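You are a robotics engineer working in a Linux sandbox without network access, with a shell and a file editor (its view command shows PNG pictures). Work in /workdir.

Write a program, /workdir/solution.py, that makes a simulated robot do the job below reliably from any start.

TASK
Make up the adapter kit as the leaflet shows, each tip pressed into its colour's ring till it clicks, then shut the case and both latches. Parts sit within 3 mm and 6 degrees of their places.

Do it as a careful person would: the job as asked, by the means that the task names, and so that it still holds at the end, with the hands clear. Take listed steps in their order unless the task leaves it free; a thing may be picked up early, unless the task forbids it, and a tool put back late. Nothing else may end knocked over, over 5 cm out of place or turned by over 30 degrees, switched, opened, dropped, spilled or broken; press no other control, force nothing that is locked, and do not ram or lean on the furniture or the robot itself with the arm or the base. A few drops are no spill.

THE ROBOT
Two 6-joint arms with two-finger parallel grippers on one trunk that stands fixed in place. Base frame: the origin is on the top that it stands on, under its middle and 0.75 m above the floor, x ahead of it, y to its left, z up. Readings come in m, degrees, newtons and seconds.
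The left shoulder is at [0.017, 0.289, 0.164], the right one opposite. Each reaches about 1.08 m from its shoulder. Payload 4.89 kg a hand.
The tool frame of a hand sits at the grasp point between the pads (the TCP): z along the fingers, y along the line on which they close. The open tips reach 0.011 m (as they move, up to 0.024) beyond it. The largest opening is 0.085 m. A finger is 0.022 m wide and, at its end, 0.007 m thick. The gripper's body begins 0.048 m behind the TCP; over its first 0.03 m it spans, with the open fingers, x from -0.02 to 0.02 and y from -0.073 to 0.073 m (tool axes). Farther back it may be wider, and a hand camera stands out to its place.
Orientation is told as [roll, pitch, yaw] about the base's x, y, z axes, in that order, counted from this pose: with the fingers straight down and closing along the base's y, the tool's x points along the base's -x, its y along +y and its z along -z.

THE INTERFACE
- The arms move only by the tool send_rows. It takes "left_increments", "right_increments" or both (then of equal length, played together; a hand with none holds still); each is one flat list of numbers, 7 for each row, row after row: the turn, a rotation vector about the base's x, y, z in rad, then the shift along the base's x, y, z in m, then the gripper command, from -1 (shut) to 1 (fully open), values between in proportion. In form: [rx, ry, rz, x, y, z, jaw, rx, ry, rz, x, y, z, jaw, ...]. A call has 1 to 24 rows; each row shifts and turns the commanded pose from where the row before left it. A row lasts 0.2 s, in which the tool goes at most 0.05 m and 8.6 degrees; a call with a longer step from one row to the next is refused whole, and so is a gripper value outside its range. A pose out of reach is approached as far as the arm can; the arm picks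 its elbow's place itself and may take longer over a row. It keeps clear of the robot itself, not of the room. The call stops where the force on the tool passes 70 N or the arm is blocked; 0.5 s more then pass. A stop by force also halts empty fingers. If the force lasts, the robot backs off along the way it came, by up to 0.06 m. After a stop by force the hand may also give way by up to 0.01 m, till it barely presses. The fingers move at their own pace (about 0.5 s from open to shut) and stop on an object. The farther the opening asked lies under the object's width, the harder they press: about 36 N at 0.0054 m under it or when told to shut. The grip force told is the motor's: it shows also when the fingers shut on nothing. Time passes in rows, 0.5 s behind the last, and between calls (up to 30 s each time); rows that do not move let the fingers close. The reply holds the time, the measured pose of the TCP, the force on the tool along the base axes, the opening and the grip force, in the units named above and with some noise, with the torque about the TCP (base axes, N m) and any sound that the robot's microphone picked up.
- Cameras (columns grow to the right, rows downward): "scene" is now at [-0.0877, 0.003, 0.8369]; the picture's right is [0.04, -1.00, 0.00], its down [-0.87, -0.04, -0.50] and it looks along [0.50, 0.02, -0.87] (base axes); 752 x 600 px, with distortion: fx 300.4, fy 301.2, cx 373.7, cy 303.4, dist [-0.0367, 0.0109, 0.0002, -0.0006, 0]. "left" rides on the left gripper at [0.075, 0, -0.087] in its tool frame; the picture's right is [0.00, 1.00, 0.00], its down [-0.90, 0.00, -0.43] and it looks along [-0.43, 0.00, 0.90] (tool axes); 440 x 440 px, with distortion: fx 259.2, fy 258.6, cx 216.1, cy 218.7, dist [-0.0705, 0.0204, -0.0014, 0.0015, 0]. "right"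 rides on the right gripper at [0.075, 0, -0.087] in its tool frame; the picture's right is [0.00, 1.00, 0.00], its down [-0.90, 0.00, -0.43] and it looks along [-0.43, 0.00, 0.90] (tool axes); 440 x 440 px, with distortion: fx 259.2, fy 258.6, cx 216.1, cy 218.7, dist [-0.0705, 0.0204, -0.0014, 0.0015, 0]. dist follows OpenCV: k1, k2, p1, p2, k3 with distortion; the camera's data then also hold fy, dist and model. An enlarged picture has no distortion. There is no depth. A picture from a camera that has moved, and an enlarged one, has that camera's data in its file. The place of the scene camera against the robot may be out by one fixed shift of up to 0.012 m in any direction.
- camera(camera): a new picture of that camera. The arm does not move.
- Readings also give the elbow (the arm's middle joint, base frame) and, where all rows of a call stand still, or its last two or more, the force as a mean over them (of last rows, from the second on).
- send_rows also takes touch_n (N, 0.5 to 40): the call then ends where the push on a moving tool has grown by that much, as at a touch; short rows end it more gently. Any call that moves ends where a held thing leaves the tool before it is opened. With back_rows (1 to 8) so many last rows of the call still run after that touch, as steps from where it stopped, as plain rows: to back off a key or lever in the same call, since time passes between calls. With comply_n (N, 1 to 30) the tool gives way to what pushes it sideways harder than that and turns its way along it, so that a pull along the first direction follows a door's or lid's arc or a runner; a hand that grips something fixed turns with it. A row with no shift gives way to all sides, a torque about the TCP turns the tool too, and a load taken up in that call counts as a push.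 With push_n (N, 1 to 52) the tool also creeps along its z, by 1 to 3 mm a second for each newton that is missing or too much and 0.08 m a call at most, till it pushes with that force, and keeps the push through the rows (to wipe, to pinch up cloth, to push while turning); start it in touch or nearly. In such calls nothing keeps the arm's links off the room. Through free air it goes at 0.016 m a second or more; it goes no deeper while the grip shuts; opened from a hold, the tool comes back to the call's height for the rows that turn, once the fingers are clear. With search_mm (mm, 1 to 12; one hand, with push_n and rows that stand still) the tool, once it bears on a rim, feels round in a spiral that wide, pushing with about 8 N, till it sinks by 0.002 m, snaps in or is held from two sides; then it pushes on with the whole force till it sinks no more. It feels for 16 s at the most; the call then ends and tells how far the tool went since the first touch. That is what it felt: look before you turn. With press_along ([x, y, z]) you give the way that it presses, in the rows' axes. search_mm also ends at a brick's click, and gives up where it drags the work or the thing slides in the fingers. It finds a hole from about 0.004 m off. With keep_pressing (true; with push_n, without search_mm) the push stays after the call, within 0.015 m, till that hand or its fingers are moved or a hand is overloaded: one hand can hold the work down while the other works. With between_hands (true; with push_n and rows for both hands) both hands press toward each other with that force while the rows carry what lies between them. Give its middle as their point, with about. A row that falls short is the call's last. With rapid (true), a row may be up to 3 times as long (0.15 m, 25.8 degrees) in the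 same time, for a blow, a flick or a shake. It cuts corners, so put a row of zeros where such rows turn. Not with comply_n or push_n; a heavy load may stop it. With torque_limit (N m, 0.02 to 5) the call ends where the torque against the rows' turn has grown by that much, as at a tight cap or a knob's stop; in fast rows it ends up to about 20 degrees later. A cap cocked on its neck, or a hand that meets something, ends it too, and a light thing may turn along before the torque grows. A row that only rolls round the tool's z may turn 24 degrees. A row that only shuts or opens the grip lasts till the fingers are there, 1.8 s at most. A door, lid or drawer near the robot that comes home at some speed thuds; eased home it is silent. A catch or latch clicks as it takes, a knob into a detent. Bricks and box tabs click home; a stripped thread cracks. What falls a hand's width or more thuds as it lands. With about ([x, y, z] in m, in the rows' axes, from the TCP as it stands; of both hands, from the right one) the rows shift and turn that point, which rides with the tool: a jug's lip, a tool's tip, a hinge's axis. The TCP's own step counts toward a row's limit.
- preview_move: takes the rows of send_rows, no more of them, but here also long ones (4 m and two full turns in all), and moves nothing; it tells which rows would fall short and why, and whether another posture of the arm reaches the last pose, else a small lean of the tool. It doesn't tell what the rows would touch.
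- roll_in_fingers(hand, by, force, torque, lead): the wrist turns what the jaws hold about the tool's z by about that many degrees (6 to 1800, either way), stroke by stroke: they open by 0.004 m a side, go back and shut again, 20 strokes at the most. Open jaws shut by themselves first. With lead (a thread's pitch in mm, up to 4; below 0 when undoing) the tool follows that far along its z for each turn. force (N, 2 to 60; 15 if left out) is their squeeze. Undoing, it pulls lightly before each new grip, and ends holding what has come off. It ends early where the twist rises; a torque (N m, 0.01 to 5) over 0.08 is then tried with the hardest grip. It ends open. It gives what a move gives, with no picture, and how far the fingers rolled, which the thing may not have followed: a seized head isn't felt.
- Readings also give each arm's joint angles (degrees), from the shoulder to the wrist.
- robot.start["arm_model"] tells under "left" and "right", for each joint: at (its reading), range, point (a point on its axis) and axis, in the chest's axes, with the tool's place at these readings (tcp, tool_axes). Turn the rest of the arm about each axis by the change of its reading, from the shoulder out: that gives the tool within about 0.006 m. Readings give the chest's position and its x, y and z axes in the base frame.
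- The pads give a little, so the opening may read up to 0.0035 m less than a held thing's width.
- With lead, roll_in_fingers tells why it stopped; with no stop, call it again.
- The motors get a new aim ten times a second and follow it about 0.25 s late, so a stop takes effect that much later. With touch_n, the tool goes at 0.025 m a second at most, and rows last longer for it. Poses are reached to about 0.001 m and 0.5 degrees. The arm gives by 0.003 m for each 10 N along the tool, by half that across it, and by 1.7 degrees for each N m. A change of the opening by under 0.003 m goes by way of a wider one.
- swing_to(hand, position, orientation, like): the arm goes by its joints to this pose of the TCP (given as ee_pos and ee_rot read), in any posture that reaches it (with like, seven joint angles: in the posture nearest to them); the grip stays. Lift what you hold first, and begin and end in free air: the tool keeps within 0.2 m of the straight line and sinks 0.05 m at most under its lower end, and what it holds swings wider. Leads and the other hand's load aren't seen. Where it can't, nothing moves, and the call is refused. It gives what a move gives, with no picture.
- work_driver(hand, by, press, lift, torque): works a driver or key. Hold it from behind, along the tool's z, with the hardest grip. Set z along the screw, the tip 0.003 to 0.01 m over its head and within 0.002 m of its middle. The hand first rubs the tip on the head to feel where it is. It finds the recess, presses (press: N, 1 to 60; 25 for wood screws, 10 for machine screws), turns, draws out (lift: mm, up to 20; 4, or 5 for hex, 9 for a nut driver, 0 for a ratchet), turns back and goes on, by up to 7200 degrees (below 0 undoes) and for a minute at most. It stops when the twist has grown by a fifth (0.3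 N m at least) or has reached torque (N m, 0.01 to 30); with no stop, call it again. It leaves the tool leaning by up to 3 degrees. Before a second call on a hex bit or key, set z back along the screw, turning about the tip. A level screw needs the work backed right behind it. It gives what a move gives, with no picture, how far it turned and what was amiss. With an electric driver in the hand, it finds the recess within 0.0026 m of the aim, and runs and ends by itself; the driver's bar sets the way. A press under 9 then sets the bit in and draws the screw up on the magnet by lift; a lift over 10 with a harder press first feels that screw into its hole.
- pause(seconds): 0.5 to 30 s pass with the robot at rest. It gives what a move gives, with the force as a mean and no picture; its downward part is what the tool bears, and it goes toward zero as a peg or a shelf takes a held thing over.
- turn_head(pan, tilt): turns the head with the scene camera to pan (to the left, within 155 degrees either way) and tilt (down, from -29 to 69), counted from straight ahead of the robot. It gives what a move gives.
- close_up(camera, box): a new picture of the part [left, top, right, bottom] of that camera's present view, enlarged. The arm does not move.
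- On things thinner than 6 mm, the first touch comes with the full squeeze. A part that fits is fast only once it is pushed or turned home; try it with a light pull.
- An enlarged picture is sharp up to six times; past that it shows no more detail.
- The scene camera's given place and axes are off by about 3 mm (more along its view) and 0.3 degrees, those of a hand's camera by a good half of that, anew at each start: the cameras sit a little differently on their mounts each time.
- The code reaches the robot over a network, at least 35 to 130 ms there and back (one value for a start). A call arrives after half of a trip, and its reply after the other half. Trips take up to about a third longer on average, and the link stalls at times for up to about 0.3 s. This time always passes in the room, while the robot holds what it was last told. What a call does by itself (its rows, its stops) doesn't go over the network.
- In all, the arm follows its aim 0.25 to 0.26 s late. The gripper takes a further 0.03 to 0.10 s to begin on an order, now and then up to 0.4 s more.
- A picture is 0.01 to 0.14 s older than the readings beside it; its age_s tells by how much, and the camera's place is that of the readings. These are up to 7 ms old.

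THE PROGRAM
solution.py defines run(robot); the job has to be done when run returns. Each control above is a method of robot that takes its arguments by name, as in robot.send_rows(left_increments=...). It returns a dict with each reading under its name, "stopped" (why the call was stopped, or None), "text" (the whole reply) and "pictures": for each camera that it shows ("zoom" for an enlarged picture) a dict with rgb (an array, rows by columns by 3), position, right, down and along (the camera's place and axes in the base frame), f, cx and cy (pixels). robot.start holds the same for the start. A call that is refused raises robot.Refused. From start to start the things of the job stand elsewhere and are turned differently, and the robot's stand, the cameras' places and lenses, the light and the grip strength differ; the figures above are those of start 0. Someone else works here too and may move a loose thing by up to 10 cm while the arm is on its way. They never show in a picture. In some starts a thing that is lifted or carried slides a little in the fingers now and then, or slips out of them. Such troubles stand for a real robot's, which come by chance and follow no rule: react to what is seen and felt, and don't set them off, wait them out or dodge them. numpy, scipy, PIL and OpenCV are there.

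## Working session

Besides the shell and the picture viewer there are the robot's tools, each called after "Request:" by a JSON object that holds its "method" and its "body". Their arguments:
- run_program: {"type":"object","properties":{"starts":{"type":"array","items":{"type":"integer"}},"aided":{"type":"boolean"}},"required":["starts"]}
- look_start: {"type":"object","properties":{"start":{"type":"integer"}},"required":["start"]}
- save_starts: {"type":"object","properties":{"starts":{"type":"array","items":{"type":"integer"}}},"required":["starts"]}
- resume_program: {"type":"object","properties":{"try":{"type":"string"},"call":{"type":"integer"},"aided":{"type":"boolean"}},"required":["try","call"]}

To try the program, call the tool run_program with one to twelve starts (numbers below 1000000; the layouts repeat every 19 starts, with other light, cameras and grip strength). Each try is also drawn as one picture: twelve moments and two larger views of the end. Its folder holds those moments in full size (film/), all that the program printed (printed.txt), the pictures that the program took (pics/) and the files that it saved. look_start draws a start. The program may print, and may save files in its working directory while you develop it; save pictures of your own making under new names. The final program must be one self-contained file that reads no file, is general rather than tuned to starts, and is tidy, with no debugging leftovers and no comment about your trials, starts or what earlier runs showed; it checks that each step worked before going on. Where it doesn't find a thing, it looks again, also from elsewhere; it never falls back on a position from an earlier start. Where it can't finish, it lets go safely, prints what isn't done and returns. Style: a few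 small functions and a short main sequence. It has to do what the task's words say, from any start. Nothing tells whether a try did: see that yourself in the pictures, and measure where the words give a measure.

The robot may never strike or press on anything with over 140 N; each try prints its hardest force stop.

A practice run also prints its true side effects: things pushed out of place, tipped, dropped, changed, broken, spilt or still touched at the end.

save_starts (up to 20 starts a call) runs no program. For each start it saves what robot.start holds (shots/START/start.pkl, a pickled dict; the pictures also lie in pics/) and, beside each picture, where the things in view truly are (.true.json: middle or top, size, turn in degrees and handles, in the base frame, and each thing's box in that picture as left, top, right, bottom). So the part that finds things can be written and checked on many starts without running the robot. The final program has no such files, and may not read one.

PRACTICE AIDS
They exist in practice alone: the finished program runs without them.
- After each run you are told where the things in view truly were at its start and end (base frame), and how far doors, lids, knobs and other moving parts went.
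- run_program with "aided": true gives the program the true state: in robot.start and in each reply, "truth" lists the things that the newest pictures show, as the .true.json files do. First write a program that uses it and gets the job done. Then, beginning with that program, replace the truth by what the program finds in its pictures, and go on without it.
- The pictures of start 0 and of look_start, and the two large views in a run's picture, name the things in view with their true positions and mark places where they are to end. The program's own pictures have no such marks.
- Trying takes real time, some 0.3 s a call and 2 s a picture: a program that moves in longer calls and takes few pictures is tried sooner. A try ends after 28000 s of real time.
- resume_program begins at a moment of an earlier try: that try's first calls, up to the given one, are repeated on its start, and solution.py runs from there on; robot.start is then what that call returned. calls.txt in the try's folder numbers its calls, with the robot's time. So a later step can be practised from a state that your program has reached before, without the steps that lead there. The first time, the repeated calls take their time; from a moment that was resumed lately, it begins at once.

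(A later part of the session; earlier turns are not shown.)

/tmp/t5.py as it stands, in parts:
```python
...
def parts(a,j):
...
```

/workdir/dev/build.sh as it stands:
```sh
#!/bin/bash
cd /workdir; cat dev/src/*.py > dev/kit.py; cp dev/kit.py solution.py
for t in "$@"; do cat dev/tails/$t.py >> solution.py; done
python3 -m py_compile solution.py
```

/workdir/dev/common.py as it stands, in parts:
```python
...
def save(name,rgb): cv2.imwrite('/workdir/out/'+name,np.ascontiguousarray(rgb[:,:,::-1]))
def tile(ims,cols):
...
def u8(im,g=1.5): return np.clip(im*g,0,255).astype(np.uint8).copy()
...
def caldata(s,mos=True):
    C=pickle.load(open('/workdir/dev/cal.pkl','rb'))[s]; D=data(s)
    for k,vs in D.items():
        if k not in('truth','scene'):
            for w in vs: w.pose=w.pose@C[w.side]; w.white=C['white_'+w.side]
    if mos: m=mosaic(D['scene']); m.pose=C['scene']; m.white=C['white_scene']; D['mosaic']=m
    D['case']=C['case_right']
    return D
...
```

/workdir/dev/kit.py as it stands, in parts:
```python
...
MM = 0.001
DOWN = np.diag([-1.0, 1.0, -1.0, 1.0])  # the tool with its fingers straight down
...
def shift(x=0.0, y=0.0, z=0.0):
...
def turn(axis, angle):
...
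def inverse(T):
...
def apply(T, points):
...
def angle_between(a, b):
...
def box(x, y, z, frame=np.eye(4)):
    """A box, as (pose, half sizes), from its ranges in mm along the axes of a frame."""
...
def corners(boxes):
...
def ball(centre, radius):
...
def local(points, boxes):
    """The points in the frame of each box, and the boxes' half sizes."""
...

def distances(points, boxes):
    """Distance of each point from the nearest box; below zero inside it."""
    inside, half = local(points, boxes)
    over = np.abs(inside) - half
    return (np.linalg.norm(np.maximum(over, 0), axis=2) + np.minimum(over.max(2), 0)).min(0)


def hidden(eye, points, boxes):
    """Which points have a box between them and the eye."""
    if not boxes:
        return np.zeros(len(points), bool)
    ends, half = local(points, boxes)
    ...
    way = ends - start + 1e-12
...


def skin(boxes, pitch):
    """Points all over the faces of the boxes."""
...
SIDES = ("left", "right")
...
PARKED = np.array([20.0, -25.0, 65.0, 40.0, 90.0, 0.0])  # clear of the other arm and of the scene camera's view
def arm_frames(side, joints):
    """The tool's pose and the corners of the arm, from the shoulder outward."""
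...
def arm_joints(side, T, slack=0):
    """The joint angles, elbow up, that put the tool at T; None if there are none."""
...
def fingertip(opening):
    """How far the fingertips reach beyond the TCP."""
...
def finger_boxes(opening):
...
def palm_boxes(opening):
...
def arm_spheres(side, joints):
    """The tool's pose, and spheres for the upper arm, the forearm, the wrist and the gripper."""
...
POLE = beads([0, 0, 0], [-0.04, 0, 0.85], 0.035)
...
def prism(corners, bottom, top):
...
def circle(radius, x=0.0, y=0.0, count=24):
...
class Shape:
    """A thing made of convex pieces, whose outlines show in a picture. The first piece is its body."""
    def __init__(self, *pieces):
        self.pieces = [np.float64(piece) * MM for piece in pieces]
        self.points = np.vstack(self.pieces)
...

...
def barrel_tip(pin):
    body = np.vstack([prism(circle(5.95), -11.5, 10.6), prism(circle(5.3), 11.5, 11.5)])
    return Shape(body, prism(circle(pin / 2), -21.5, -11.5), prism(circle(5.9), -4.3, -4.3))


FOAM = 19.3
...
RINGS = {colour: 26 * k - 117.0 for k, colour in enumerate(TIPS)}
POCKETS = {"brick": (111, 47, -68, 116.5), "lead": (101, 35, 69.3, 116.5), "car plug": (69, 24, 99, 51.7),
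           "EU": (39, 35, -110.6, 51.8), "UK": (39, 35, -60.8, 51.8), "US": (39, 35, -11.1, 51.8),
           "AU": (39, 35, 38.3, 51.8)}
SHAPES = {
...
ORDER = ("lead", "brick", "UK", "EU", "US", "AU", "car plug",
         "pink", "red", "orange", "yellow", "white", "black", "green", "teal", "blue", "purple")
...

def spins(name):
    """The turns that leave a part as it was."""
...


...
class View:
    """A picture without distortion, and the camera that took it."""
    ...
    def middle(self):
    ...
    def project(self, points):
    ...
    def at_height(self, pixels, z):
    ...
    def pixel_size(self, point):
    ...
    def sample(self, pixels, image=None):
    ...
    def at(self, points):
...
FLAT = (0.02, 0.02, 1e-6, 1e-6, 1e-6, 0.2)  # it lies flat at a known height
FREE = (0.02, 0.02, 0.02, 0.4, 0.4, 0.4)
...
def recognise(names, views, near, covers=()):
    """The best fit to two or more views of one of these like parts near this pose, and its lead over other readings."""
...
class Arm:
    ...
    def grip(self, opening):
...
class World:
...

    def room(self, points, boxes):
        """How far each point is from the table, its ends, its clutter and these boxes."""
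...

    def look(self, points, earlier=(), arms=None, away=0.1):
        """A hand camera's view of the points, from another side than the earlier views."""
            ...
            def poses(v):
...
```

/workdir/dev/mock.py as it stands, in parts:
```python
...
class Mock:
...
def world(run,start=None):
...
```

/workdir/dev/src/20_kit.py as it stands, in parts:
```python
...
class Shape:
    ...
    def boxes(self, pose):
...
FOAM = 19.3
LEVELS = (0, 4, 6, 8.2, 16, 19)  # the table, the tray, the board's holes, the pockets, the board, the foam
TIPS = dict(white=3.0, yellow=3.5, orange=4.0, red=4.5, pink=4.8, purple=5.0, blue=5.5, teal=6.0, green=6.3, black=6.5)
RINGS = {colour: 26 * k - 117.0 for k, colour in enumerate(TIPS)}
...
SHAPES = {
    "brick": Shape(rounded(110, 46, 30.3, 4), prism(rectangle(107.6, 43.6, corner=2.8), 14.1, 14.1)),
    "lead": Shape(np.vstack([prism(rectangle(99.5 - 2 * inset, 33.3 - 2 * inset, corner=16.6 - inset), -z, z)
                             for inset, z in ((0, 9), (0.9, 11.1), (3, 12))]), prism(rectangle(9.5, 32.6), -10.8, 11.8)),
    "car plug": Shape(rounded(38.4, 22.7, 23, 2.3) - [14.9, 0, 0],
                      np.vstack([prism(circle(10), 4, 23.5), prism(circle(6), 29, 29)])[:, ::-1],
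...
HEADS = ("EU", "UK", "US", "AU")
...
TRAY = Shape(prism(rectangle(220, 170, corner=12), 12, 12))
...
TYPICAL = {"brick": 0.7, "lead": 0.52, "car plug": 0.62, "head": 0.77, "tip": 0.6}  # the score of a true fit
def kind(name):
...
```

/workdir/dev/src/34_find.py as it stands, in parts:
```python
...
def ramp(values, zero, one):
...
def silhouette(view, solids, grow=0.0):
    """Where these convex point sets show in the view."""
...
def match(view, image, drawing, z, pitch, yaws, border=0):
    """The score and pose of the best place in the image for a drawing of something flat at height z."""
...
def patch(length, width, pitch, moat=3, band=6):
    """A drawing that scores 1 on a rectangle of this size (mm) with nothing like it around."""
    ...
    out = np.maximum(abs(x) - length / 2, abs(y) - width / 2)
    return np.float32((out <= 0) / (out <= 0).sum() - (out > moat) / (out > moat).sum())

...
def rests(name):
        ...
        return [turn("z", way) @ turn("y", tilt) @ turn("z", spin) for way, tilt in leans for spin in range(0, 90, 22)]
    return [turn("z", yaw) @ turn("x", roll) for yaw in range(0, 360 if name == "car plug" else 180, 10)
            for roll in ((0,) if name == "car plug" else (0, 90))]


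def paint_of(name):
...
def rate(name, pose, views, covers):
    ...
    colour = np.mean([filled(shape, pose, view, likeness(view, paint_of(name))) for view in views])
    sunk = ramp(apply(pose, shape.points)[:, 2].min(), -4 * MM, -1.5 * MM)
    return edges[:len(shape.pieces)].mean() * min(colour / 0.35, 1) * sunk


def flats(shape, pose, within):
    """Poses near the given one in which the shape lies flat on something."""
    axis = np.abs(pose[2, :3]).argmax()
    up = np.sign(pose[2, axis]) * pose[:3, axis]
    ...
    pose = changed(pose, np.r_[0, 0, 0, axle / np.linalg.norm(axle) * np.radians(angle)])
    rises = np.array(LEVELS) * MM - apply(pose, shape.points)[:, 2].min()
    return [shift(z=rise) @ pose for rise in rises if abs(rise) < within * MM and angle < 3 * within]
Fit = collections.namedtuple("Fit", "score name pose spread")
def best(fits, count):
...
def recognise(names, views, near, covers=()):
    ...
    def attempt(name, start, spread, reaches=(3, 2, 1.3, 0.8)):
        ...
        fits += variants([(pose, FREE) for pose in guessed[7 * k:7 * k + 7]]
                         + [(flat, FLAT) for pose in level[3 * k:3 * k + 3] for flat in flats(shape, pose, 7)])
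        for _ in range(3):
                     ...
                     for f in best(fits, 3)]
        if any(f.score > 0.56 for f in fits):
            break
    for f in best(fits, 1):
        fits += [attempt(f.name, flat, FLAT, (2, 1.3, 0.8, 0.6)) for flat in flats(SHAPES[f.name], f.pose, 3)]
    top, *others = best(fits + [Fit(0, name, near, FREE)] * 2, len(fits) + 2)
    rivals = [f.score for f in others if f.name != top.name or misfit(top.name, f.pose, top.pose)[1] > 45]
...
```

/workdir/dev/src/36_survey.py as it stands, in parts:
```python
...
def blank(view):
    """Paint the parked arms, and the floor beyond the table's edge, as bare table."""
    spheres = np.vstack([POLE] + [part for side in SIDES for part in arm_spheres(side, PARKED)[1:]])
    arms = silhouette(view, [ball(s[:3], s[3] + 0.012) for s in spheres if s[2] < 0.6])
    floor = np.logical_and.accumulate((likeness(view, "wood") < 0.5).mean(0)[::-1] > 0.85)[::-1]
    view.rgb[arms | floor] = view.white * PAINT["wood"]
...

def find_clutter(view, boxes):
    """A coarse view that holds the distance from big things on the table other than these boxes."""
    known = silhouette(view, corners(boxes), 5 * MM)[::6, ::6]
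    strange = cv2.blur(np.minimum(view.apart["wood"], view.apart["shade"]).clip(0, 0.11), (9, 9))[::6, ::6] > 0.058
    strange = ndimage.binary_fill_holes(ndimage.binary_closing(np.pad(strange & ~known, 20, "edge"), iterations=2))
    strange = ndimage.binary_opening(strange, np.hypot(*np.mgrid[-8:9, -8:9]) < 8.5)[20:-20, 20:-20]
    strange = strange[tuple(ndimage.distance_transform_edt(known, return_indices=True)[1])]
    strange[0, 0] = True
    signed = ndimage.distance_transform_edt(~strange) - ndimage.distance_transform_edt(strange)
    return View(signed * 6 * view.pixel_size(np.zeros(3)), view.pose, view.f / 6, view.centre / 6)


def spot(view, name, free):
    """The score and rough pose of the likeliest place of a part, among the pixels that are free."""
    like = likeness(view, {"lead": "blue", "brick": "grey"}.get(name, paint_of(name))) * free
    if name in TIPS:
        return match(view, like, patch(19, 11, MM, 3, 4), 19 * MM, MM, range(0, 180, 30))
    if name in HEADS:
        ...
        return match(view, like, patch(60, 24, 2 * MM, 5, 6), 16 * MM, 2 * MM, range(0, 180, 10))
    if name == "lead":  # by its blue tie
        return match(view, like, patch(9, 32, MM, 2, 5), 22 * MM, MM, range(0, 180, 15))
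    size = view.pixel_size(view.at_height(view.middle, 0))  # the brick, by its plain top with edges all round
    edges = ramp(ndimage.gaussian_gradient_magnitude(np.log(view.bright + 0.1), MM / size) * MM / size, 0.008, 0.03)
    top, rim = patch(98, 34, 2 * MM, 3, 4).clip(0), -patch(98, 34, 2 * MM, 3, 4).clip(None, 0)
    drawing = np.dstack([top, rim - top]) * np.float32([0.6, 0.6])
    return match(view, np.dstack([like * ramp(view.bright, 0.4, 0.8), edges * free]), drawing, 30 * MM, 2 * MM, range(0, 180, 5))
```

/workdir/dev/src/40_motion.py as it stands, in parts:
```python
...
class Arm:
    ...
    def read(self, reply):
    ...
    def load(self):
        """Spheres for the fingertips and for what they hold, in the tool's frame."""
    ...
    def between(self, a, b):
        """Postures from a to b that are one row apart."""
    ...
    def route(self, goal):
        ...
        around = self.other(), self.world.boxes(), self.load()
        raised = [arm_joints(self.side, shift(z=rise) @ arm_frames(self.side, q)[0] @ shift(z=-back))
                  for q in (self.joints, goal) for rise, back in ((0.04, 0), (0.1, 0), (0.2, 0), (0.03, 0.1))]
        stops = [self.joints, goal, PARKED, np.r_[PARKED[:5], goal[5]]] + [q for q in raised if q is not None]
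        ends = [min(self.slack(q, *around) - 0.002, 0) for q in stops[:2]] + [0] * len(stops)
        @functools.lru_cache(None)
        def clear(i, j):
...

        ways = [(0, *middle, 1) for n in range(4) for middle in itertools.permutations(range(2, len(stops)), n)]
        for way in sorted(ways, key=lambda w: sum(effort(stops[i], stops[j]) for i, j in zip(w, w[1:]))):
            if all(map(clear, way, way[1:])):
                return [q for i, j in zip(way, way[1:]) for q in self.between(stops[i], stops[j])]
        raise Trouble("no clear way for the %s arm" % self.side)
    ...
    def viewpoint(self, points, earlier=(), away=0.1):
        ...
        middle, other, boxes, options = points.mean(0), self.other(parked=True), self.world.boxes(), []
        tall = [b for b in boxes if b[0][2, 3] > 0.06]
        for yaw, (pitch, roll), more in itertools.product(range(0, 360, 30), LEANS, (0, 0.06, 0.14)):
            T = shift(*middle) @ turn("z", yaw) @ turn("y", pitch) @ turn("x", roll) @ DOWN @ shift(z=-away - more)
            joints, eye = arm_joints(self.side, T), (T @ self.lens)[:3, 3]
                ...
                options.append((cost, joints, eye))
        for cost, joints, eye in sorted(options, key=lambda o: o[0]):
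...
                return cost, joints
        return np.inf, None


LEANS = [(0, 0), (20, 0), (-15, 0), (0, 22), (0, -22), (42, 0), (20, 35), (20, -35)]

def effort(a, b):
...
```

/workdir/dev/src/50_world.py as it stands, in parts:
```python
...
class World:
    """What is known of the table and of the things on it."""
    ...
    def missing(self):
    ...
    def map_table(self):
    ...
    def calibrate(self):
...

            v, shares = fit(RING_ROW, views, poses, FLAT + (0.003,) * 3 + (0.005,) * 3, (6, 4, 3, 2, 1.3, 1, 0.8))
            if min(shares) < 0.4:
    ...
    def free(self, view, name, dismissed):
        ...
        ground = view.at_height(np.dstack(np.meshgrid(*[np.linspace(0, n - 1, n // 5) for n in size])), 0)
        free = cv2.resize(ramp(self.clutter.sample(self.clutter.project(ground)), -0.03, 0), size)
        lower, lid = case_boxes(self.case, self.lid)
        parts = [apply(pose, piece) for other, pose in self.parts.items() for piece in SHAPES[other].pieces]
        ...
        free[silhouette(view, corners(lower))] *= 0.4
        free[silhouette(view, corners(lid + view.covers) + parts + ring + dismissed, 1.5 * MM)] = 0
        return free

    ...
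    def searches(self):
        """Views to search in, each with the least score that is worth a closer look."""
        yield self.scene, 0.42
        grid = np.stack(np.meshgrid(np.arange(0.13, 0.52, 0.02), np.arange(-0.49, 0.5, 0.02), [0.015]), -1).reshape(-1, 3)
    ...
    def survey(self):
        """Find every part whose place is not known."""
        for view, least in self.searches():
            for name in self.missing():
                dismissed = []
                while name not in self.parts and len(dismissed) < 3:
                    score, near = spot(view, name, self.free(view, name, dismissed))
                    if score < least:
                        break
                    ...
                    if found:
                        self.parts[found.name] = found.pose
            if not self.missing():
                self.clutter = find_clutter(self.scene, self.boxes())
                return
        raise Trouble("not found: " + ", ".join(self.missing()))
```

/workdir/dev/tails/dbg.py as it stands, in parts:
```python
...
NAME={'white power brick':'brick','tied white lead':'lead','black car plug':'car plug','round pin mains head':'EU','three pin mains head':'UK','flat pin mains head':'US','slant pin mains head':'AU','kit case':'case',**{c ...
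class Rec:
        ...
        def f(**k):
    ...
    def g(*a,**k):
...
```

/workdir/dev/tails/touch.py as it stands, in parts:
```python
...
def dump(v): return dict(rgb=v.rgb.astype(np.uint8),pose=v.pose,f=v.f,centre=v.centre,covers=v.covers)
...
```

```bash
cd /workdir/dev; python3 - <<'E'
import re
def sub(p,pairs):
    p='/workdir/dev/src/'+p; s=open(p).read()
    for a,b in pairs:
        assert a in s,(p,a); s=s.replace(a,b)
    open(p,'w').write(s)
sub('40_motion.py',[('''        raised = [arm_joints(self.side, shift(z=rise) @ arm_frames(self.side, q)[0] @ shift(z=-back))
                  for q in (self.joints, goal) for rise, back in ((0.04, 0), (0.1, 0), (0.2, 0), (0.03, 0.1))]
''','''        raised = [arm_joints(self.side, shift(-near, 0, rise) @ arm_frames(self.side, q)[0] @ shift(z=-back))
                  for q in (self.joints, goal) for near, rise, back in DETOURS]
'''),('''        def clear(i, j):
            return all(self.slack(q, *around) >= min(ends[i], ends[j]) for q in self.between(stops[i], stops[j]))
''','''        def spare(i, j):
            return min(self.slack(q, *around) for q in self.between(stops[i], stops[j])) - min(ends[i], ends[j])
'''),('''        for way in sorted(ways, key=lambda w: sum(effort(stops[i], stops[j]) for i, j in zip(w, w[1:]))):
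            if all(map(clear, way, way[1:])):
''','''        ways.sort(key=lambda way: sum(effort(stops[i], stops[j]) for i, j in zip(way, way[1:])))
        for least, way in itertools.product((0, -0.012), ways):
            if all(spare(i, j) >= least for i, j in zip(way, way[1:])):
'''),('''        for cost, joints, eye in sorted(options, key=lambda o: o[0]):
            if hidden(eye, points, tall).mean() < 0.15 and self.slack(joints, other, boxes, self.load()) > 0:
                return cost, joints
        return np.inf, None
''','''        choice = np.inf, None
        for cost, joints, eye in sorted(options, key=lambda o: o[0]):
            if cost < choice[0] and hidden(eye, points, tall).mean() < 0.15:
                slack = self.slack(joints, other, boxes, self.load())
                cost += 6000 * max(0.015 - slack, 0) + 300 * hidden(eye, middle[None] + [0, 0, 0.005], around).mean()
                if slack > 0 and cost < choice[0]:
                    choice = cost, joints
        return choice
'''),('''        tall = [b for b in boxes if b[0][2, 3] > 0.06]
''','''        tall = [b for b in boxes if b[0][2, 3] > 0.06]
        around = [b for b in boxes if distances(middle[None], [b])[0] > 0.005]
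'''),("LEANS = [","DETOURS = [(0, 0.05, 0), (0, 0.12, 0), (0, 0.25, 0), (0.07, 0.08, 0), (0, 0.03, 0.1)]\nLEANS = [")])
sub('36_survey.py',[('''    spheres = np.vstack([POLE] + [part for side in SIDES for part in arm_spheres(side, PARKED)[1:]])
    arms = silhouette(view, [ball(s[:3], s[3] + 0.012) for s in spheres if s[2] < 0.6])
''','''    spheres = np.vstack([POLE[:4]] + [arm_spheres(side, PARKED)[1] for side in SIDES])
    arms = silhouette(view, [ball(s[:3], s[3] + 0.012) for s in spheres if s[2] < 0.6])
    arms[int(view.project([0.108, 0, 0])[1]):] = True
'''),('''    if name == "lead":  # by its blue tie
        return match(view, like, patch(9, 32, MM, 2, 5), 22 * MM, MM, range(0, 180, 15))
''','''    if name == "lead":  # by its blue tie
        score, pose = match(view, like, patch(9, 32, MM, 2, 5), 23 * MM, MM, range(0, 180, 15))
        return score, shift(z=-8 * MM) @ pose
'''),('''    top, rim = patch(98, 34, 2 * MM, 3, 4).clip(0), -patch(98, 34, 2 * MM, 3, 4).clip(None, 0)
    drawing = np.dstack([top, rim - top]) * np.float32([0.6, 0.6])
    return match(view, np.dstack([like * ramp(view.bright, 0.4, 0.8), edges * free]), drawing, 30 * MM, 2 * MM, range(0, 180, 5))
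''','''    top, rim = patch(98, 34, 2 * MM, 3, 4).clip(0), patch(98, 34, 2 * MM, 3, 4).clip(None, 0) / -2
    image = np.dstack([like * ramp(view.bright, 0.4, 0.8), edges * free])
    score, pose = match(view, image, np.dstack([top, rim - top]), 30 * MM, 2 * MM, range(0, 180, 5))
    return score - 0.9, shift(z=-13 * MM) @ pose
'''),("patch(19, 11, MM, 3, 4)","patch(18, 10, MM, 4, 6)")])
sub('34_find.py',[("np.float32((out <= 0) / (out <= 0).sum() - (out > moat) / (out > moat).sum())","np.float32((out <= 0) / (out <= 0).sum() - 2 * (out > moat) / (out > moat).sum())"),
('''    return [turn("z", yaw) @ turn("x", roll) for yaw in range(0, 360 if name == "car plug" else 180, 10)
            for roll in ((0,) if name == "car plug" else (0, 90))]
''','''    return [turn("z", yaw) for yaw in range(0, 360 if name == "car plug" else 180, 10)]
'''),('''def flats(shape, pose, within):
    """Poses near the given one in which the shape lies flat on something."""
''','''def flats(shape, pose, within, boxes):
    """Poses near the given one in which the shape lies flat on the table, or on or in one of the boxes."""
    tops = [frame[2, 3] + half[2] for frame, half in boxes if half[:2].min() > 0.05 and frame[2, 2] > 0.99
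            and (abs(apply(inverse(frame), pose[:3, 3]))[:2] < half[:2] + 0.008).all()]
    levels = np.array([0] + tops + [top - 10.3 * MM for top in tops if top > 0.015])
'''),("np.array(LEVELS) * MM - apply","levels - apply"),("flats(shape, pose, 7)","flats(shape, pose, 7, covers)"),
('''        fits += [attempt(f.name, flat, FLAT, (2, 1.3, 0.8, 0.6)) for flat in flats(SHAPES[f.name], f.pose, 3)]
''','''        lying = [attempt(f.name, flat, FLAT, (2, 1.3, 0.8, 0.6)) for flat in flats(SHAPES[f.name], f.pose, 2.5, covers)]
        fits += [g._replace(score=max(g.score, f.score + 0.001)) for g in best(lying, 1) if g.score > 0.75 * f.score]
'''),('''    sunk = ramp(apply(pose, shape.points)[:, 2].min(), -4 * MM, -1.5 * MM)
''','''    sunk = ramp(apply(pose, shape.points)[:, 2].min(), -4 * MM, -1.5 * MM)
    sunk *= ramp(distances(pose[None, :3, 3], covers)[0], -2 * MM, MM) if covers and name in TIPS else 1
'''),("        if any(f.score > 0.56 for f in fits):","        if not 0.2 < best(fits + [Fit(0, name, near, FREE)], 1)[0].score / TYPICAL[kind(name)] < 0.88:")])
sub('20_kit.py',[("LEVELS = (0, 4, 6, 8.2, 16, 19)  # the table, the tray, the board's holes, the pockets, the board, the foam\n","")])
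sub('50_world.py',[("FLAT + (0.003,) * 3 + (0.005,) * 3","FLAT + (0.003,) * 6"),
('''        free[silhouette(view, corners(lid + view.covers) + parts + ring + dismissed, 1.5 * MM)] = 0
''','''        if paint_of(name) == "white" and kind(name) in ("head", "tip"):
            free[silhouette(view, [apply(self.stands[1], TRAY.points)], 3 * MM)] *= 0.5
        free[silhouette(view, corners(lid + view.covers) + parts + ring + dismissed, 1.5 * MM)] = 0
'''),("        free = cv2.resize(ramp(self.clutter.sample(self.clutter.project(ground)), -0.03, 0), size)\n",
"""        free = ramp(self.clutter.sample(self.clutter.project(ground)), -0.03, 0) * ramp(abs(ground[..., 1]), 0.56, 0.52)
        free = cv2.resize(free, size)
"""),
('''        for view, least in self.searches():
            for name in self.missing():
                dismissed = []
                while name not in self.parts and len(dismissed) < 3:
                    score, near = spot(view, name, self.free(view, name, dismissed))
''','''        for view, least in self.searches():
            for name in self.missing():
                dismissed = rejected[name if name in TIPS else kind(name)]
                for _ in range(5 if name in HEADS else 2):
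                    score, near = spot(view, name, self.free(view, name, dismissed))
'''),('''        """Find every part whose place is not known."""
''','''        """Find every part whose place is not known."""
        rejected = collections.defaultdict(list)
'''),('''                        self.parts[found.name] = found.pose
''','''                        self.parts[found.name] = found.pose
                    if name in self.parts:
                        break
'''),("yield self.scene, 0.42","yield self.scene, 0.35")])
E
./build.sh; cat > /tmp/t6.py <<'E'
import sys; sys.path.insert(0,'/workdir/dev')
from mock import *
from multiprocessing import Pool
cv2.setNumThreads(1)
def one(s):
    D=caldata(s); m=D['mosaic']; TR={NAME[k]:t for k,t in D['truth'].items() if k in NAME}
    w=World(Mock(s)); w.case=D['case']; blank(m); w.scene=m; w.map_table(); out=[]; sc=[0]
    sp=kit.spot
    def spot(v,n,f): r=sp(v,n,f); sc[0]=r[0]; return r
    kit.spot=spot
    def inspect(name,near):
        c=[(np.linalg.norm((TR[k]['centre']-near[:3,3])[:2]),k) for k in TR if k==name or (k in HEADS and name in HEADS)]
        if name not in TR and name not in HEADS: out.append(f'{name}? {sc[0]:.2f}'); return Fit(1,name,near,0)
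        e,k=min(c)
        if e>0.02: out.append(f'X{name} {sc[0]:.2f} {(near[:2,3]*1000).round()}'); return None
        if sc[0]<0.45: out.append(f'{k} {sc[0]:.2f}')
        pts=SHAPES[k].points; return Fit(1,k,shift(*TR[k]['centre'])@turn('z',TR[k]['yaw'])@shift(*-(pts.min(0)+pts.max(0))/2),0)
    w.inspect=inspect; w.searches=lambda:[(m,0.35),(m,0.14)]
    try: w.survey()
    except Trouble as e: out.append(str(e))
    kit.spot=sp
    im=u8(m.rgb,1.3); g=m.at_height(np.dstack(np.indices(m.rgb.shape[:2])[::-1]),0); big=w.clutter.sample(w.clutter.project(g))<0; im[big]=im[big]*0.6+[100,0,0]
    im=cv2.resize(im,None,fx=0.2,fy=0.2,interpolation=cv2.INTER_AREA); cv2.putText(im,str(s),(5,25),0,1,(255,255,0),2)
    print(s,out,flush=True); return im
save('o.png',tile(Pool(2).map(one,range(19),1),5))
E
rm -f ../out/o.png; time python3 /tmp/t6.py
```

```text
0 []
1 ['XEU 0.38 [481. -40.]', 'black? 0.75', 'blue 0.43']
2 ['XEU 0.39 [ 501. -116.]', 'black? 0.94']
3 ['XUS 0.36 [534. -92.]']
4 ['XEU 0.37 [ 513. -122.]', 'black? 0.63']
5 []
6 ['XEU 0.39 [ 534. -126.]']
7 ['black? 0.69', 'green? 0.65']
8 ['XEU 0.37 [ 520. -107.]']
9 ['XEU 0.37 [503. -49.]', 'black? 0.39', 'XEU 0.26 [ 615. -465.]', 'XEU 0.25 [ 509. -139.]', 'XEU 0.31 [497. -94.]', 'XEU 0.24 [ 561. -448.]', 'AU 0.24', 'XAU 0.20 [519. 364.]', 'Xorange 0.15 [509. 329.]', 'Xorange 0.15 [506. 483.]', 'not found: EU, orange, green']
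10 ['black? 0.52', 'blue 0.42']
11 ['XEU 0.41 [ 500. -133.]', 'black? 0.68']
12 ['XEU 0.38 [451. -76.]', 'black? 0.65']
13 ['black? 0.68']
14 []
15 ['XEU 0.47 [455. -69.]']
17 ['XUS 0.49 [ 540. -126.]', 'black? 0.57']
16 ['Xbrick 0.51 [312. 397.]', 'Xbrick 0.50 [319. 319.]', 'XAU 0.47 [480. -71.]', 'Xbrick 0.44 [212. 324.]', 'Xbrick 0.37 [349. 396.]', 'not found: brick']
18 ['XEU 0.44 [529. -71.]']
real	1m4.421s
user	1m57.471s
sys	0m4.941s
```

View /workdir/out/o.png

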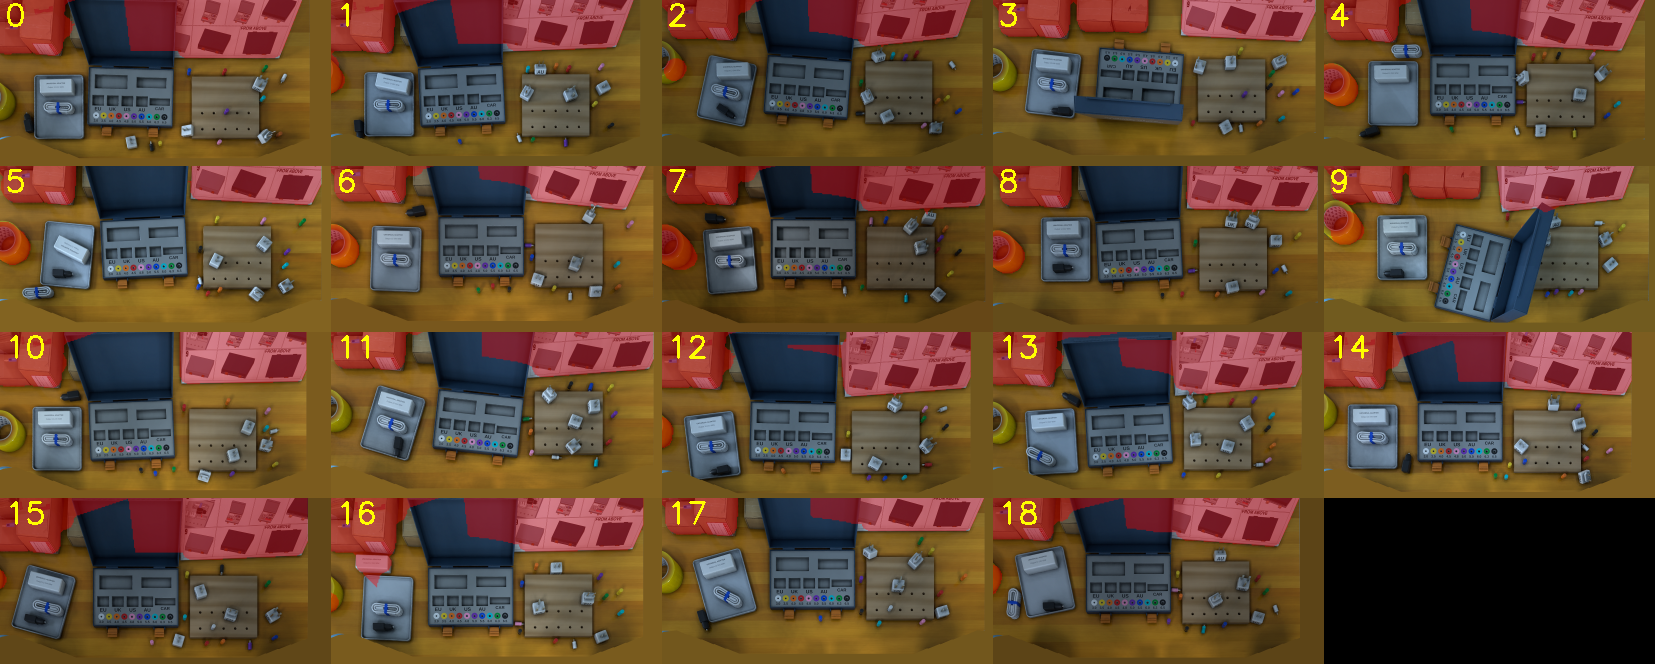

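```bash
cd /workdir/dev; cat > ed.py <<'E'
def sub(p,pairs):
    p='/workdir/dev/'+(p if '/' in p else 'src/'+p); s=open(p).read()
    for a,b in pairs:
        assert a in s,(p,a); s=s.replace(a,b)
    open(p,'w').write(s)
def between(p,a,b,new):
    p='/workdir/dev/'+(p if '/' in p else 'src/'+p); s=open(p).read(); i=s.index(a); j=s.index(b,i+1) if b else len(s)
    open(p,'w').write(s[:i]+new+s[j:])
E
python3 - <<'E'
from ed import *
between('36_survey.py','def find_clutter','def spot','''def find_clutter(view, boxes):
    """A coarse view that holds the distance from big things on the table other than these boxes."""
    def patches(mask, radius):
        disc = np.hypot(*np.mgrid[-radius:radius + 1, -radius:radius + 1]) < radius + 0.5
        core = ndimage.binary_opening(np.pad(mask, 20, "edge"), disc)[20:-20, 20:-20]
        return ndimage.binary_dilation(core, iterations=radius // 2, mask=mask)

    strange = cv2.blur(np.minimum(view.apart["wood"], view.apart["shade"]).clip(0, 0.11), (9, 9)) > 0.062
    strange = (strange & ~silhouette(view, corners(boxes), 5 * MM))[::6, ::6]
    strange = patches(strange, 8) | patches(strange & (view.apart["white"][::6, ::6] > 0.15), 3)
    strange[0, 0] = True
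    signed = ndimage.distance_transform_edt(~strange) - ndimage.distance_transform_edt(strange)
    return View(signed * 6 * view.pixel_size(np.zeros(3)), view.pose, view.f / 6, view.centre / 6)


''')
sub('50_world.py',[("        free = ramp(self.clutter.sample(self.clutter.project(ground)), -0.03, 0) * ramp(abs(ground[..., 1]), 0.56, 0.52)\n        free = cv2.resize(free, size)\n",
"""        apart = self.clutter.sample(self.clutter.project(ground)) + 0.045 * (name in ("brick", "lead"))
        free = cv2.resize(ramp(apart, 0, 0.005) * ramp(abs(ground[..., 1]), 0.56, 0.52), size)
""")])
E
./build.sh; rm -f ../out/o.png; time python3 /tmp/t6.py
```

```text
0 []
1 ['black? 0.75', 'blue 0.43']
2 ['black? 0.94']
3 []
4 ['black? 0.63']
5 []
6 []
7 ['black? 0.69', 'green? 0.65']
8 []
9 ['black? 0.39', 'XEU 0.33 [477. 517.]', 'AU 0.24', 'XEU 0.17 [449. 237.]', 'XEU 0.14 [395. 237.]', 'Xorange 0.15 [392. 429.]', 'not found: EU, orange, green']
10 ['black? 0.52', 'blue 0.42']
11 ['black? 0.68']
12 ['black? 0.65']
13 ['black? 0.68']
14 []
15 []
16 []
17 ['black? 0.57']
18 []
real	1m0.795s
user	1m51.738s
sys	0m4.223s
```

View /workdir/out/o.png

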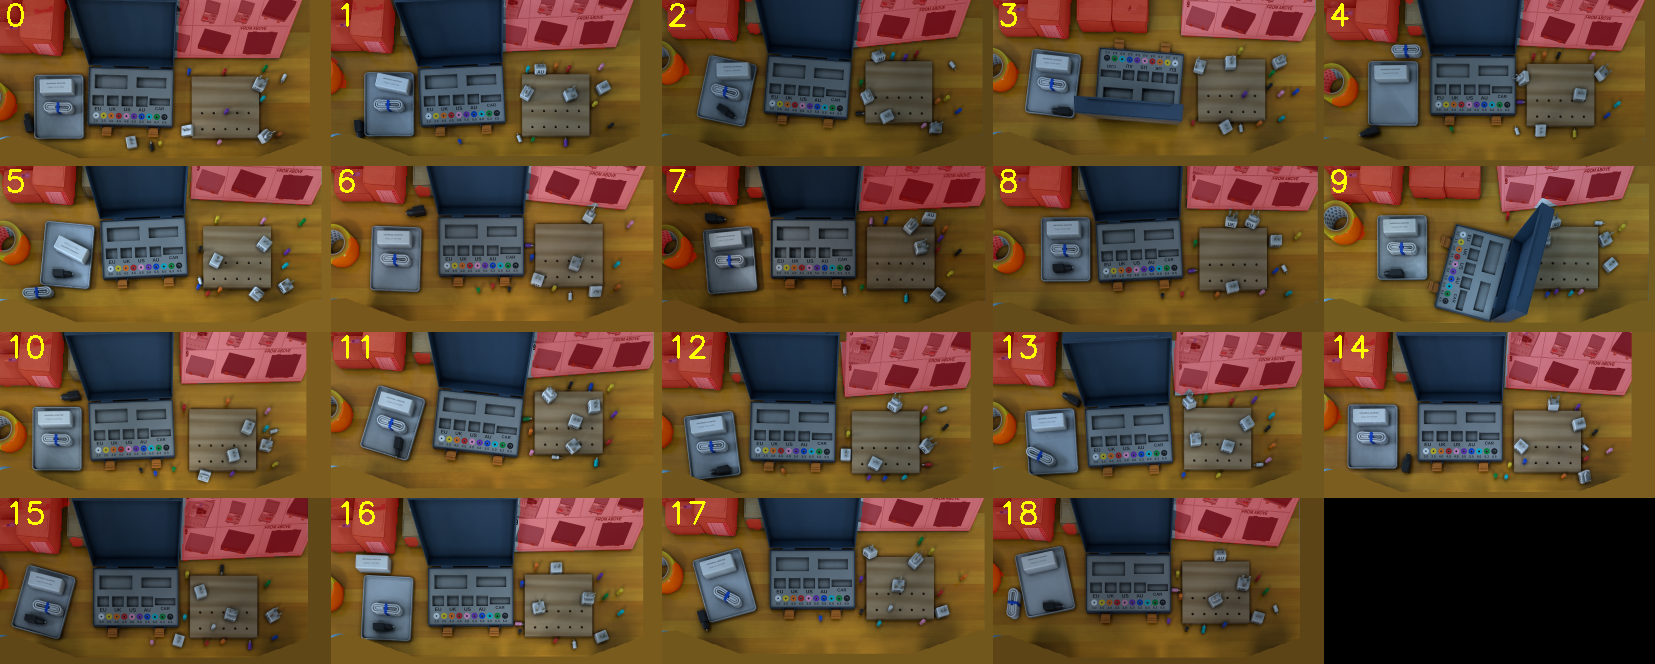

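```bash
cd /workdir/dev; mkdir -p ../runs/off; cat > mkworlds.py <<'E'
from mock import *
from multiprocessing import Pool
cv2.setNumThreads(1)
def one(s):
    D=caldata(s); m=D['mosaic']; TR={NAME[k]:t for k,t in D['truth'].items() if k in NAME}; K={v:k for k,v in NAME.items()}
    w=World(Mock(s)); w.case=D['case']; blank(m); w.scene=m; w.map_table(); out=[]
    for n in ORDER:
        t=TR.get(n)
        if t is None:
            sc,P=spot(m,n,w.free(m,n,[])); P=shift(*m.at_height(m.project(P[:3,3]),0.0215))
        else:
            pts=SHAPES[n].points; P=shift(*t['centre'])@turn('z',t['yaw'])@shift(*-(pts.min(0)+pts.max(0))/2)
            if t['tilt']>3 and len(D.get(K[n],[]))>1:
                f,lead=recognise([n],D[K[n]],shift(*t['centre']),w.boxes()); P=f.pose; out.append((n,round(f.score,2),round(angle_between(P[:3,2],[0,0,1])),t['tilt']))
            elif t['tilt']>3: out.append((n,'no views'))
        w.parts[n]=P
    w.clutter=find_clutter(m,w.boxes()); os.makedirs(f'/workdir/runs/off/{s}',exist_ok=True)
    pickle.dump(dict(parts=w.parts,case=w.case,stands=w.stands,clutter=(w.clutter.rgb,w.clutter.pose,w.clutter.f,w.clutter.centre)),open(f'/workdir/runs/off/{s}/world.pkl','wb'))
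    print(s,str(out).replace('np.float64',''),flush=True)
Pool(2).map(one,range(19),1)
E
export OMP_NUM_THREADS=1; time python3 mkworlds.py
```

```text
1 [('AU', (0.71), 34, 33), ('white', (0.57), 90, 90), ('purple', (0.61), 90, 90)]
0 [('EU', (0.8), 24, 24), ('US', (0.76), 30, 30), ('white', (0.65), 90, 90), ('black', (0.69), 90, 90)]
2 [('AU', 'no views'), ('white', (0.66), 90, 90)]
3 [('US', (0.71), 21, 21), ('white', (0.66), 90, 90)]
5 [('EU', (0.77), 21, 21), ('white', (0.56), 90, 90)]
4 [('UK', (0.77), 20, 20), ('EU', (0.76), 60, 60), ('US', (0.77), 28, 28), ('yellow', (0.63), 90, 90), ('white', (0.57), 90, 90), ('purple', (0.63), 90, 90)]
6 [('EU', 'no views'), ('US', (0.7), 28, 28), ('white', (0.67), 90, 90), ('purple', (0.61), 90, 90)]
7 [('AU', 'no views'), ('pink', (0.58), 90, 90), ('white', (0.56), 90, 90), ('teal', (0.66), 90, 90)]
8 [('UK', 'no views'), ('EU', 'no views'), ('white', (0.57), 90, 90), ('purple', (0.67), 90, 90)]
9 [('AU', 'no views'), ('white', (0.63), 90, 90), ('green', 'no views')]
10 [('EU', (0.72), 32, 33), ('white', (0.59), 90, 90)]
11 [('white', (0.71), 90, 90), ('green', (0.71), 90, 90), ('teal', (0.62), 90, 90), ('blue', (0.69), 90, 90)]
13 [('EU', (0.81), 27, 27), ('white', (0.66), 90, 90)]
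12 [('UK', (0.83), 21, 21), ('EU', (0.78), 23, 23), ('red', (0.68), 90, 90), ('white', (0.64), 90, 90)]
15 [('black', (0.63), 90, 90), ('purple', (0.61), 90, 90)]
14 [('UK', (0.78), 28, 28), ('EU', (0.71), 25, 25), ('white', (0.62), 90, 90)]
16 [('pink', (0.63), 90, 90), ('white', (0.65), 90, 90)]
17 [('AU', (0.71), 29, 29)]
18 [('AU', (0.76), 30, 29), ('pink', (0.66), 90, 90), ('white', (0.65), 90, 90), ('teal', (0.69), 90, 90)]
real	1m2.917s
user	1m54.101s
sys	0m4.103s
```

```bash
cd /workdir/dev; python3 - <<'E'
from ed import *
between('10_geometry.py','def distances','def hidden','''def separations(points, boxes):
    """Distance of each point from each box; below zero inside it."""
    inside, half = local(points, boxes)
    x, y, z = np.moveaxis(np.abs(inside) - half, 2, 0)
    outside = np.sqrt(np.maximum(x, 0) ** 2 + np.maximum(y, 0) ** 2 + np.maximum(z, 0) ** 2)
    return outside + np.minimum(np.maximum(np.maximum(x, y), z), 0)


def distances(points, boxes):
    return separations(points, boxes).min(0)


''')
sub('20_kit.py',[('''    return Shape(body, prism(circle(pin / 2), -21.5, -11.5), prism(circle(5.9), -4.3, -4.3))
''','''    shape = Shape(body, prism(circle(pin / 2), -21.5, -11.5), prism(circle(5.9), -4.3, -4.3))
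    shape.bounds[::2] = [box((-5.7, 5.7), (-2.7, 2.7), (-11.5, 11.5), turn("z", angle)) for angle in (0, 60)]
    shape.bounds.append(box((-5.7, 5.7), (-2.7, 2.7), (-11.5, 11.5), turn("z", 120)))
    return shape
'''),('''def spins(name):''','''def seat(name):
    """Where a part belongs, in the frame of the case."""
    if name in TIPS:
        return shift(RINGS[name] * MM, 0, 30.3 * MM)
    return shift(*np.array(POCKETS[name]) * MM, 8.2 * MM - SHAPES[name].points[:, 2].min())


def spins(name):'''),
('''POCKETS = {"brick": (111, 47, -68, 116.5), "lead": (101, 35, 69.3, 116.5), "car plug": (69, 24, 99, 51.7),
           "EU": (39, 35, -110.6, 51.8), "UK": (39, 35, -60.8, 51.8), "US": (39, 35, -11.1, 51.8),
           "AU": (39, 35, 38.3, 51.8)}''','''POCKETS = {"brick": (-68, 116.5), "lead": (69.3, 116.5), "car plug": (99.2, 51.7),
           "EU": (-110.6, 51.8), "UK": (-60.8, 51.8), "US": (-11.1, 51.8), "AU": (38.3, 51.8)}''')])
E
cat > src/60_plan.py <<'E'


# ---------------------------------------------------------------- choosing how to hold a part

Grip = collections.namedtuple("Grip", "cost tool width")  # the tool's pose in the part's frame
Way = collections.namedtuple("Way", "cost part opening joints")  # the part's pose, turned to suit the grip
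Plan = collections.namedtuple("Plan", "cost arm grip pick put")
Held = collections.namedtuple("Held", "name pose width")  # the part's pose in the tool's frame
NO_PLAN = Plan(np.inf, None, None, None, None)
HOVER = 0.06


@functools.lru_cache(None)
def grips(name):
    """The ways to hold a part. The smaller and the more off its middle the pads' contact is, the more it costs."""
    shape, found = SHAPES[name], []
    for side in [np.eye(4), turn("x", 90) if name in TIPS else turn("z", 90)]:
        points = apply(inverse(side), shape.points if name in TIPS else shape.pieces[0]) / MM
        near, far = points[:, 1].min(), points[:, 1].max()
        faces = [points[abs(points[:, 1] - y) < 0.25][:, ::2] for y in (near, far)]
        low, high = np.max([f.min(0) for f in faces], axis=0), np.min([f.max(0) for f in faces], axis=0)
        face = np.stack(np.meshgrid(*[np.linspace(a, b, int(b - a) + 2) for a, b in zip(low, high)]), -1).reshape(-1, 2)
        reaches = (np.ptp(points[:, 0]) / 2 - 1.6, -5, 1, 7, 11, 17)
        depths = FOAM + 1.8 - seat(name)[2, 3] / MM + np.arange(-10.5, 15, 3.5)
        if side[2, 2] < 0.5:
            depths = (-4.4,)
        for pitch, sign, reach, depth in itertools.product(PITCHES * (far - near < 60), (-1, 1), reaches, depths):
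            along, across = np.array([[sign * np.sin(np.radians(pitch)), -np.cos(np.radians(pitch))],
                                      [sign * np.cos(np.radians(pitch)), np.sin(np.radians(pitch))]])
            end = np.array([(low[0] + high[0]) / 2 + sign * (reach - 11 * abs(across[0])), depth + 11 * across[1]])
            bites = np.min([11 - abs((face - end) @ across), (end - face) @ along, 37 - (end - face) @ along], axis=0)
            if bites.max() > 2.4:
                touched = face[bites > 0]
                spread, lever = np.sqrt(touched.var(0).sum()), touched[:, 0].mean()
                cost = (4 / bites.max()) ** 2 + (4 / spread) ** 2 + (lever / (spread + 3)) ** 2
                tool = side @ shift(end[0] * MM, (near + far) / 2 * MM, end[1] * MM) @ turn("y", -sign * pitch) @ DOWN
                tool = tool @ shift(z=-fingertip((far - near) * MM))
                found += [Grip(cost, tool @ turn("z", flip), (far - near) * MM) for flip in (0, 180)]
    return found


PITCHES = (0, 10, 20, 30, 45, 60, 75, 90, 105, 125, 145)


@functools.lru_cache(None)
def gripper_skin(opening):
    fingers = finger_boxes(opening)
    return np.vstack([skin(fingers[:2] + fingers[3:5], 4 * MM), skin(fingers[2::3], 7 * MM), skin(palm_boxes(opening), 0.013)])


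def tightness(world, tool, opening, boxes):
    """A cost that grows as the gripper comes near to things; infinite if it would touch one."""
    points = apply(tool, gripper_skin(opening))
    beside = world.room(points[::7], [BOTTOM], 0).min() if points[:, 2].min() > 0.01 else np.inf
    gaps = np.r_[separations(points, boxes + [BOTTOM]).min(1), world.from_clutter(points).min() - 2 * MM]
    return np.sum((2.2 * MM / gaps) ** 2) if gaps.min() > 0.8 * MM else np.inf


BOTTOM = box((-999, 999), (-999, 999), (-99, 0))


def above(tool, height=HOVER):
    """The pose from which the open fingers come down around a part."""
    up = np.array([0, 0, 1]) - tool[2, 1] * tool[:3, 1]
    return shift(*height * up / np.linalg.norm(up)) @ tool


class Access:
    """The ways in which the hands can have their grips on a part at some pose."""

    def __init__(self, world, name, pose, margins):
        self.world, self.name, self.margins, self.boxes = world, name, margins, world.boxes(without=name)
        self.near = [b for b, d in zip(self.boxes, separations(pose[None, :3, 3], self.boxes)) if d < 0.19]
        if name in TIPS:
            pose = shift(*pose[:3, 3]) @ turn("z", np.degrees(np.arctan2(pose[1, 2], pose[0, 2]))) @ turn(
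                "y", angle_between(pose[:3, 2], [0, 0, 1])) if pose[2, 2] < 0.9999 else pose
        self.poses = np.array([pose @ T for T in spins(name)])
        self.tools = self.poses[None] @ np.array([grip.tool for grip in grips(name)])[:, None]
        tilts, cants = np.degrees([np.arccos(-self.tools[..., 2, 2].clip(-1, 1)), np.arcsin(abs(self.tools[..., 2, 1]).clip(0, 1))])
        ends = np.array([fingertip(grip.width) for grip in grips(name)])[:, None]
        lowest = self.tools[..., 2, 3] + self.tools[..., 2, 2] * ends - abs(self.tools[..., 2, 0]) * 0.011
        possible = (tilts < 73) & (cants < 63) & (lowest > apply(pose, SHAPES[name].points)[:, 2].min() + 0.8 * MM)
        self.leaning = np.where(possible, (tilts / 55) ** 2 + (cants / 40) ** 2, np.inf)
        self.way, self.fingers = functools.lru_cache(None)(self.way), functools.lru_cache(None)(self.fingers)

    def fingers(self, k, spin):
        """The cost of the room for the gripper, and the best opening."""
        tool, width, own = self.tools[k, spin], grips(self.name)[k].width, SHAPES[self.name].boxes(self.poses[spin])
        if tightness(self.world, tool, width, self.near) == np.inf:
            return np.inf, None
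        cost, opening = min((tightness(self.world, tool, width + 2 * margin, self.near + own[:1]), width + 2 * margin)
                            for margin in self.margins)
        clear = cost < np.inf and all(tightness(self.world, above(tool, height), opening, self.near) < np.inf
                                      for height in (0.012, 0.03, HOVER))
        return (cost if clear else np.inf), opening

    def way(self, k, arm):
        """The cheapest way for this arm to have grip number k on the part."""
        options, other, choice = [], arm.other(parked=True), Way(np.inf, None, None, None)
        for spin in np.flatnonzero(self.leaning[k] < np.inf):
            tool = self.tools[k, spin]
            low, high = arm_joints(arm.side, tool), arm_joints(arm.side, above(tool))
            if low is not None and high is not None:
                options.append((self.leaning[k, spin] + effort(high, PARKED) / 250, spin, low, high))
        for cost, spin, low, high in sorted(options, key=lambda option: option[0]):
            if cost + 0.8 < choice.cost:
                slack = min(arm.slack(joints, other, self.boxes) for joints in (low, high))
                room, opening = self.fingers(k, spin) if slack > 0 else (np.inf, None)
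                if cost + room + ramp(slack, 0.02, 0) < choice.cost:
                    choice = Way(cost + room + ramp(slack, 0.02, 0), self.poses[spin], opening, high)
        return choice


def transfer(source, goal, limit=30):
    """The cheapest plan to take the part from one access to the other."""
    options, choice = grips(source.name), NO_PLAN._replace(cost=limit)
    bounds = np.array([grip.cost for grip in options]) + source.leaning.min(1) + goal.leaning.min(1)
    for k, arm in itertools.product(np.argsort(bounds), source.world.arms):
        if bounds[k] + 3 > choice.cost:
            break
        pick = source.way(k, arm)
        if options[k].cost + pick.cost + 1 < choice.cost:
            cost = options[k].cost + pick.cost + goal.way(k, arm).cost
            if cost < choice.cost:
                choice = Plan(cost, arm, options[k], pick, goal.way(k, arm))
    return choice if choice.arm else NO_PLAN
E
python3 - <<'E'
from ed import *
sub('60_plan.py',[("    beside = world.room(points[::7], [BOTTOM], 0).min() if points[:, 2].min() > 0.01 else np.inf\n","")])
between('50_world.py','    def room(','    def look(','''    def from_clutter(self, points):
        """Clutter stands within its outline in the scene picture, and cannot reach out of that."""
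        if self.clutter is None:
            return np.ones(len(points))
        foot, sight = self.clutter.at(points * [1, 1, 0]), self.clutter.at(points) * (0.8 - points[:, 2])
        return np.maximum.reduce([foot, sight, points[:, 2] - 0.3])

    def room(self, points, boxes):
        """How far each point is from the table, its ends, its clutter, these boxes and parts not yet found."""
        x, y, z = points.T
        return np.minimum.reduce([distances(points, boxes), self.from_clutter(points),
                                  z - 0.045 * bool(self.missing()), 0.72 - x, 0.72 - abs(y)])

''')
E
./build.sh; cat > evalplan.py <<'E'
import sys,time
from mock import *
from multiprocessing import Pool
cv2.setNumThreads(1)
def one(s):
    w=world(f'off/{s}',s); out=[]; T=0
    for n in ORDER:
        t=time.process_time(); p=transfer(Access(w,n,w.parts[n],(0.007,0.004,0.0025)),Access(w,n,w.case@seat(n),(0.004,0.002))); t=time.process_time()-t; T+=t
        tilt=angle_between(w.parts[n][:3,2],[0,0,1])
        if not p.arm: out.append(f'NO {n}/{tilt:.0f} {t:.0f}s')
        elif p.cost>7 or t>4 or len(sys.argv)>1: out.append(f"{n}/{tilt:.0f} {p.arm.side[0]} {p.cost:.1f}={p.grip.cost:.1f}+{p.pick.cost:.1f}+{p.put.cost:.1f} p{angle_between(p.grip.tool[:3,2],[0,0,-1]):.0f} {t:.0f}s")
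        w.parts[n]=w.case@seat(n); w.packed.append(n)
    print(s,f'{T:.0f}s','; '.join(out),flush=True)
Pool(2).map(one,[int(a) for a in sys.argv[1:]] or range(19),1)
E
export OMP_NUM_THREADS=1; python3 -c "
from kit import *
print([(n,len(grips(n)),round(min(g.cost for g in grips(n)),2)) for n in ORDER[:8]],len(gripper_skin(0.02)))"; timeout 500 python3 evalplan.py 0 9
```

```text
Traceback (most recent call last):
  File "<string>", line 3, in <module>
    print([(n,len(grips(n)),round(min(g.cost for g in grips(n)),2)) for n in ORDER[:8]],len(gripper_skin(0.02)))
                  ~~~~~^^^
  File "/workdir/dev/kit.py", line 1155, in grips
    for pitch, sign, reach, depth in itertools.product(PITCHES * (far - near < 60), (-1, 1), reaches, depths):
                                                       ~~~~~~~~^~~~~~~~~~~~~~~~~~~
TypeError: can't multiply sequence by non-int of type 'numpy.bool'
multiprocessing.pool.RemoteTraceback: 
"""
Traceback (most recent call last):
  File "/workdir/dev/evalplan.py", line 8, in one
    t=time.process_time(); p=transfer(Access(w,n,w.parts[n],(0.007,0.004,0.0025)),Access(w,n,w.case@seat(n),(0.004,0.002))); t=time.process_time()-t; T+=t
                                      ~~~~~~^^^^^^^^^^^^^^^^^^^^^^^^^^^^^^^^^^^^^
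  File "/workdir/dev/kit.py", line 1205, in __init__
    self.tools = self.poses[None] @ np.array([grip.tool for grip in grips(name)])[:, None]
                                                                    ~~~~~^^^^^^
  File "/workdir/dev/kit.py", line 1155, in grips
    for pitch, sign, reach, depth in itertools.product(PITCHES * (far - near < 60), (-1, 1), reaches, depths):
                                                       ~~~~~~~~^~~~~~~~~~~~~~~~~~~
TypeError: can't multiply sequence by non-int of type 'numpy.bool'
"""

The above exception was the direct cause of the following exception:

Traceback (most recent call last):
  File "/workdir/dev/evalplan.py", line 14, in <module>
    Pool(2).map(one,[int(a) for a in sys.argv[1:]] or range(19),1)
    ~~~~~~~~~~~^^^^^^^^^^^^^^^^^^^^^^^^^^^^^^^^^^^^^^^^^^^^^^^^^^^
TypeError: can't multiply sequence by non-int of type 'numpy.bool'
```

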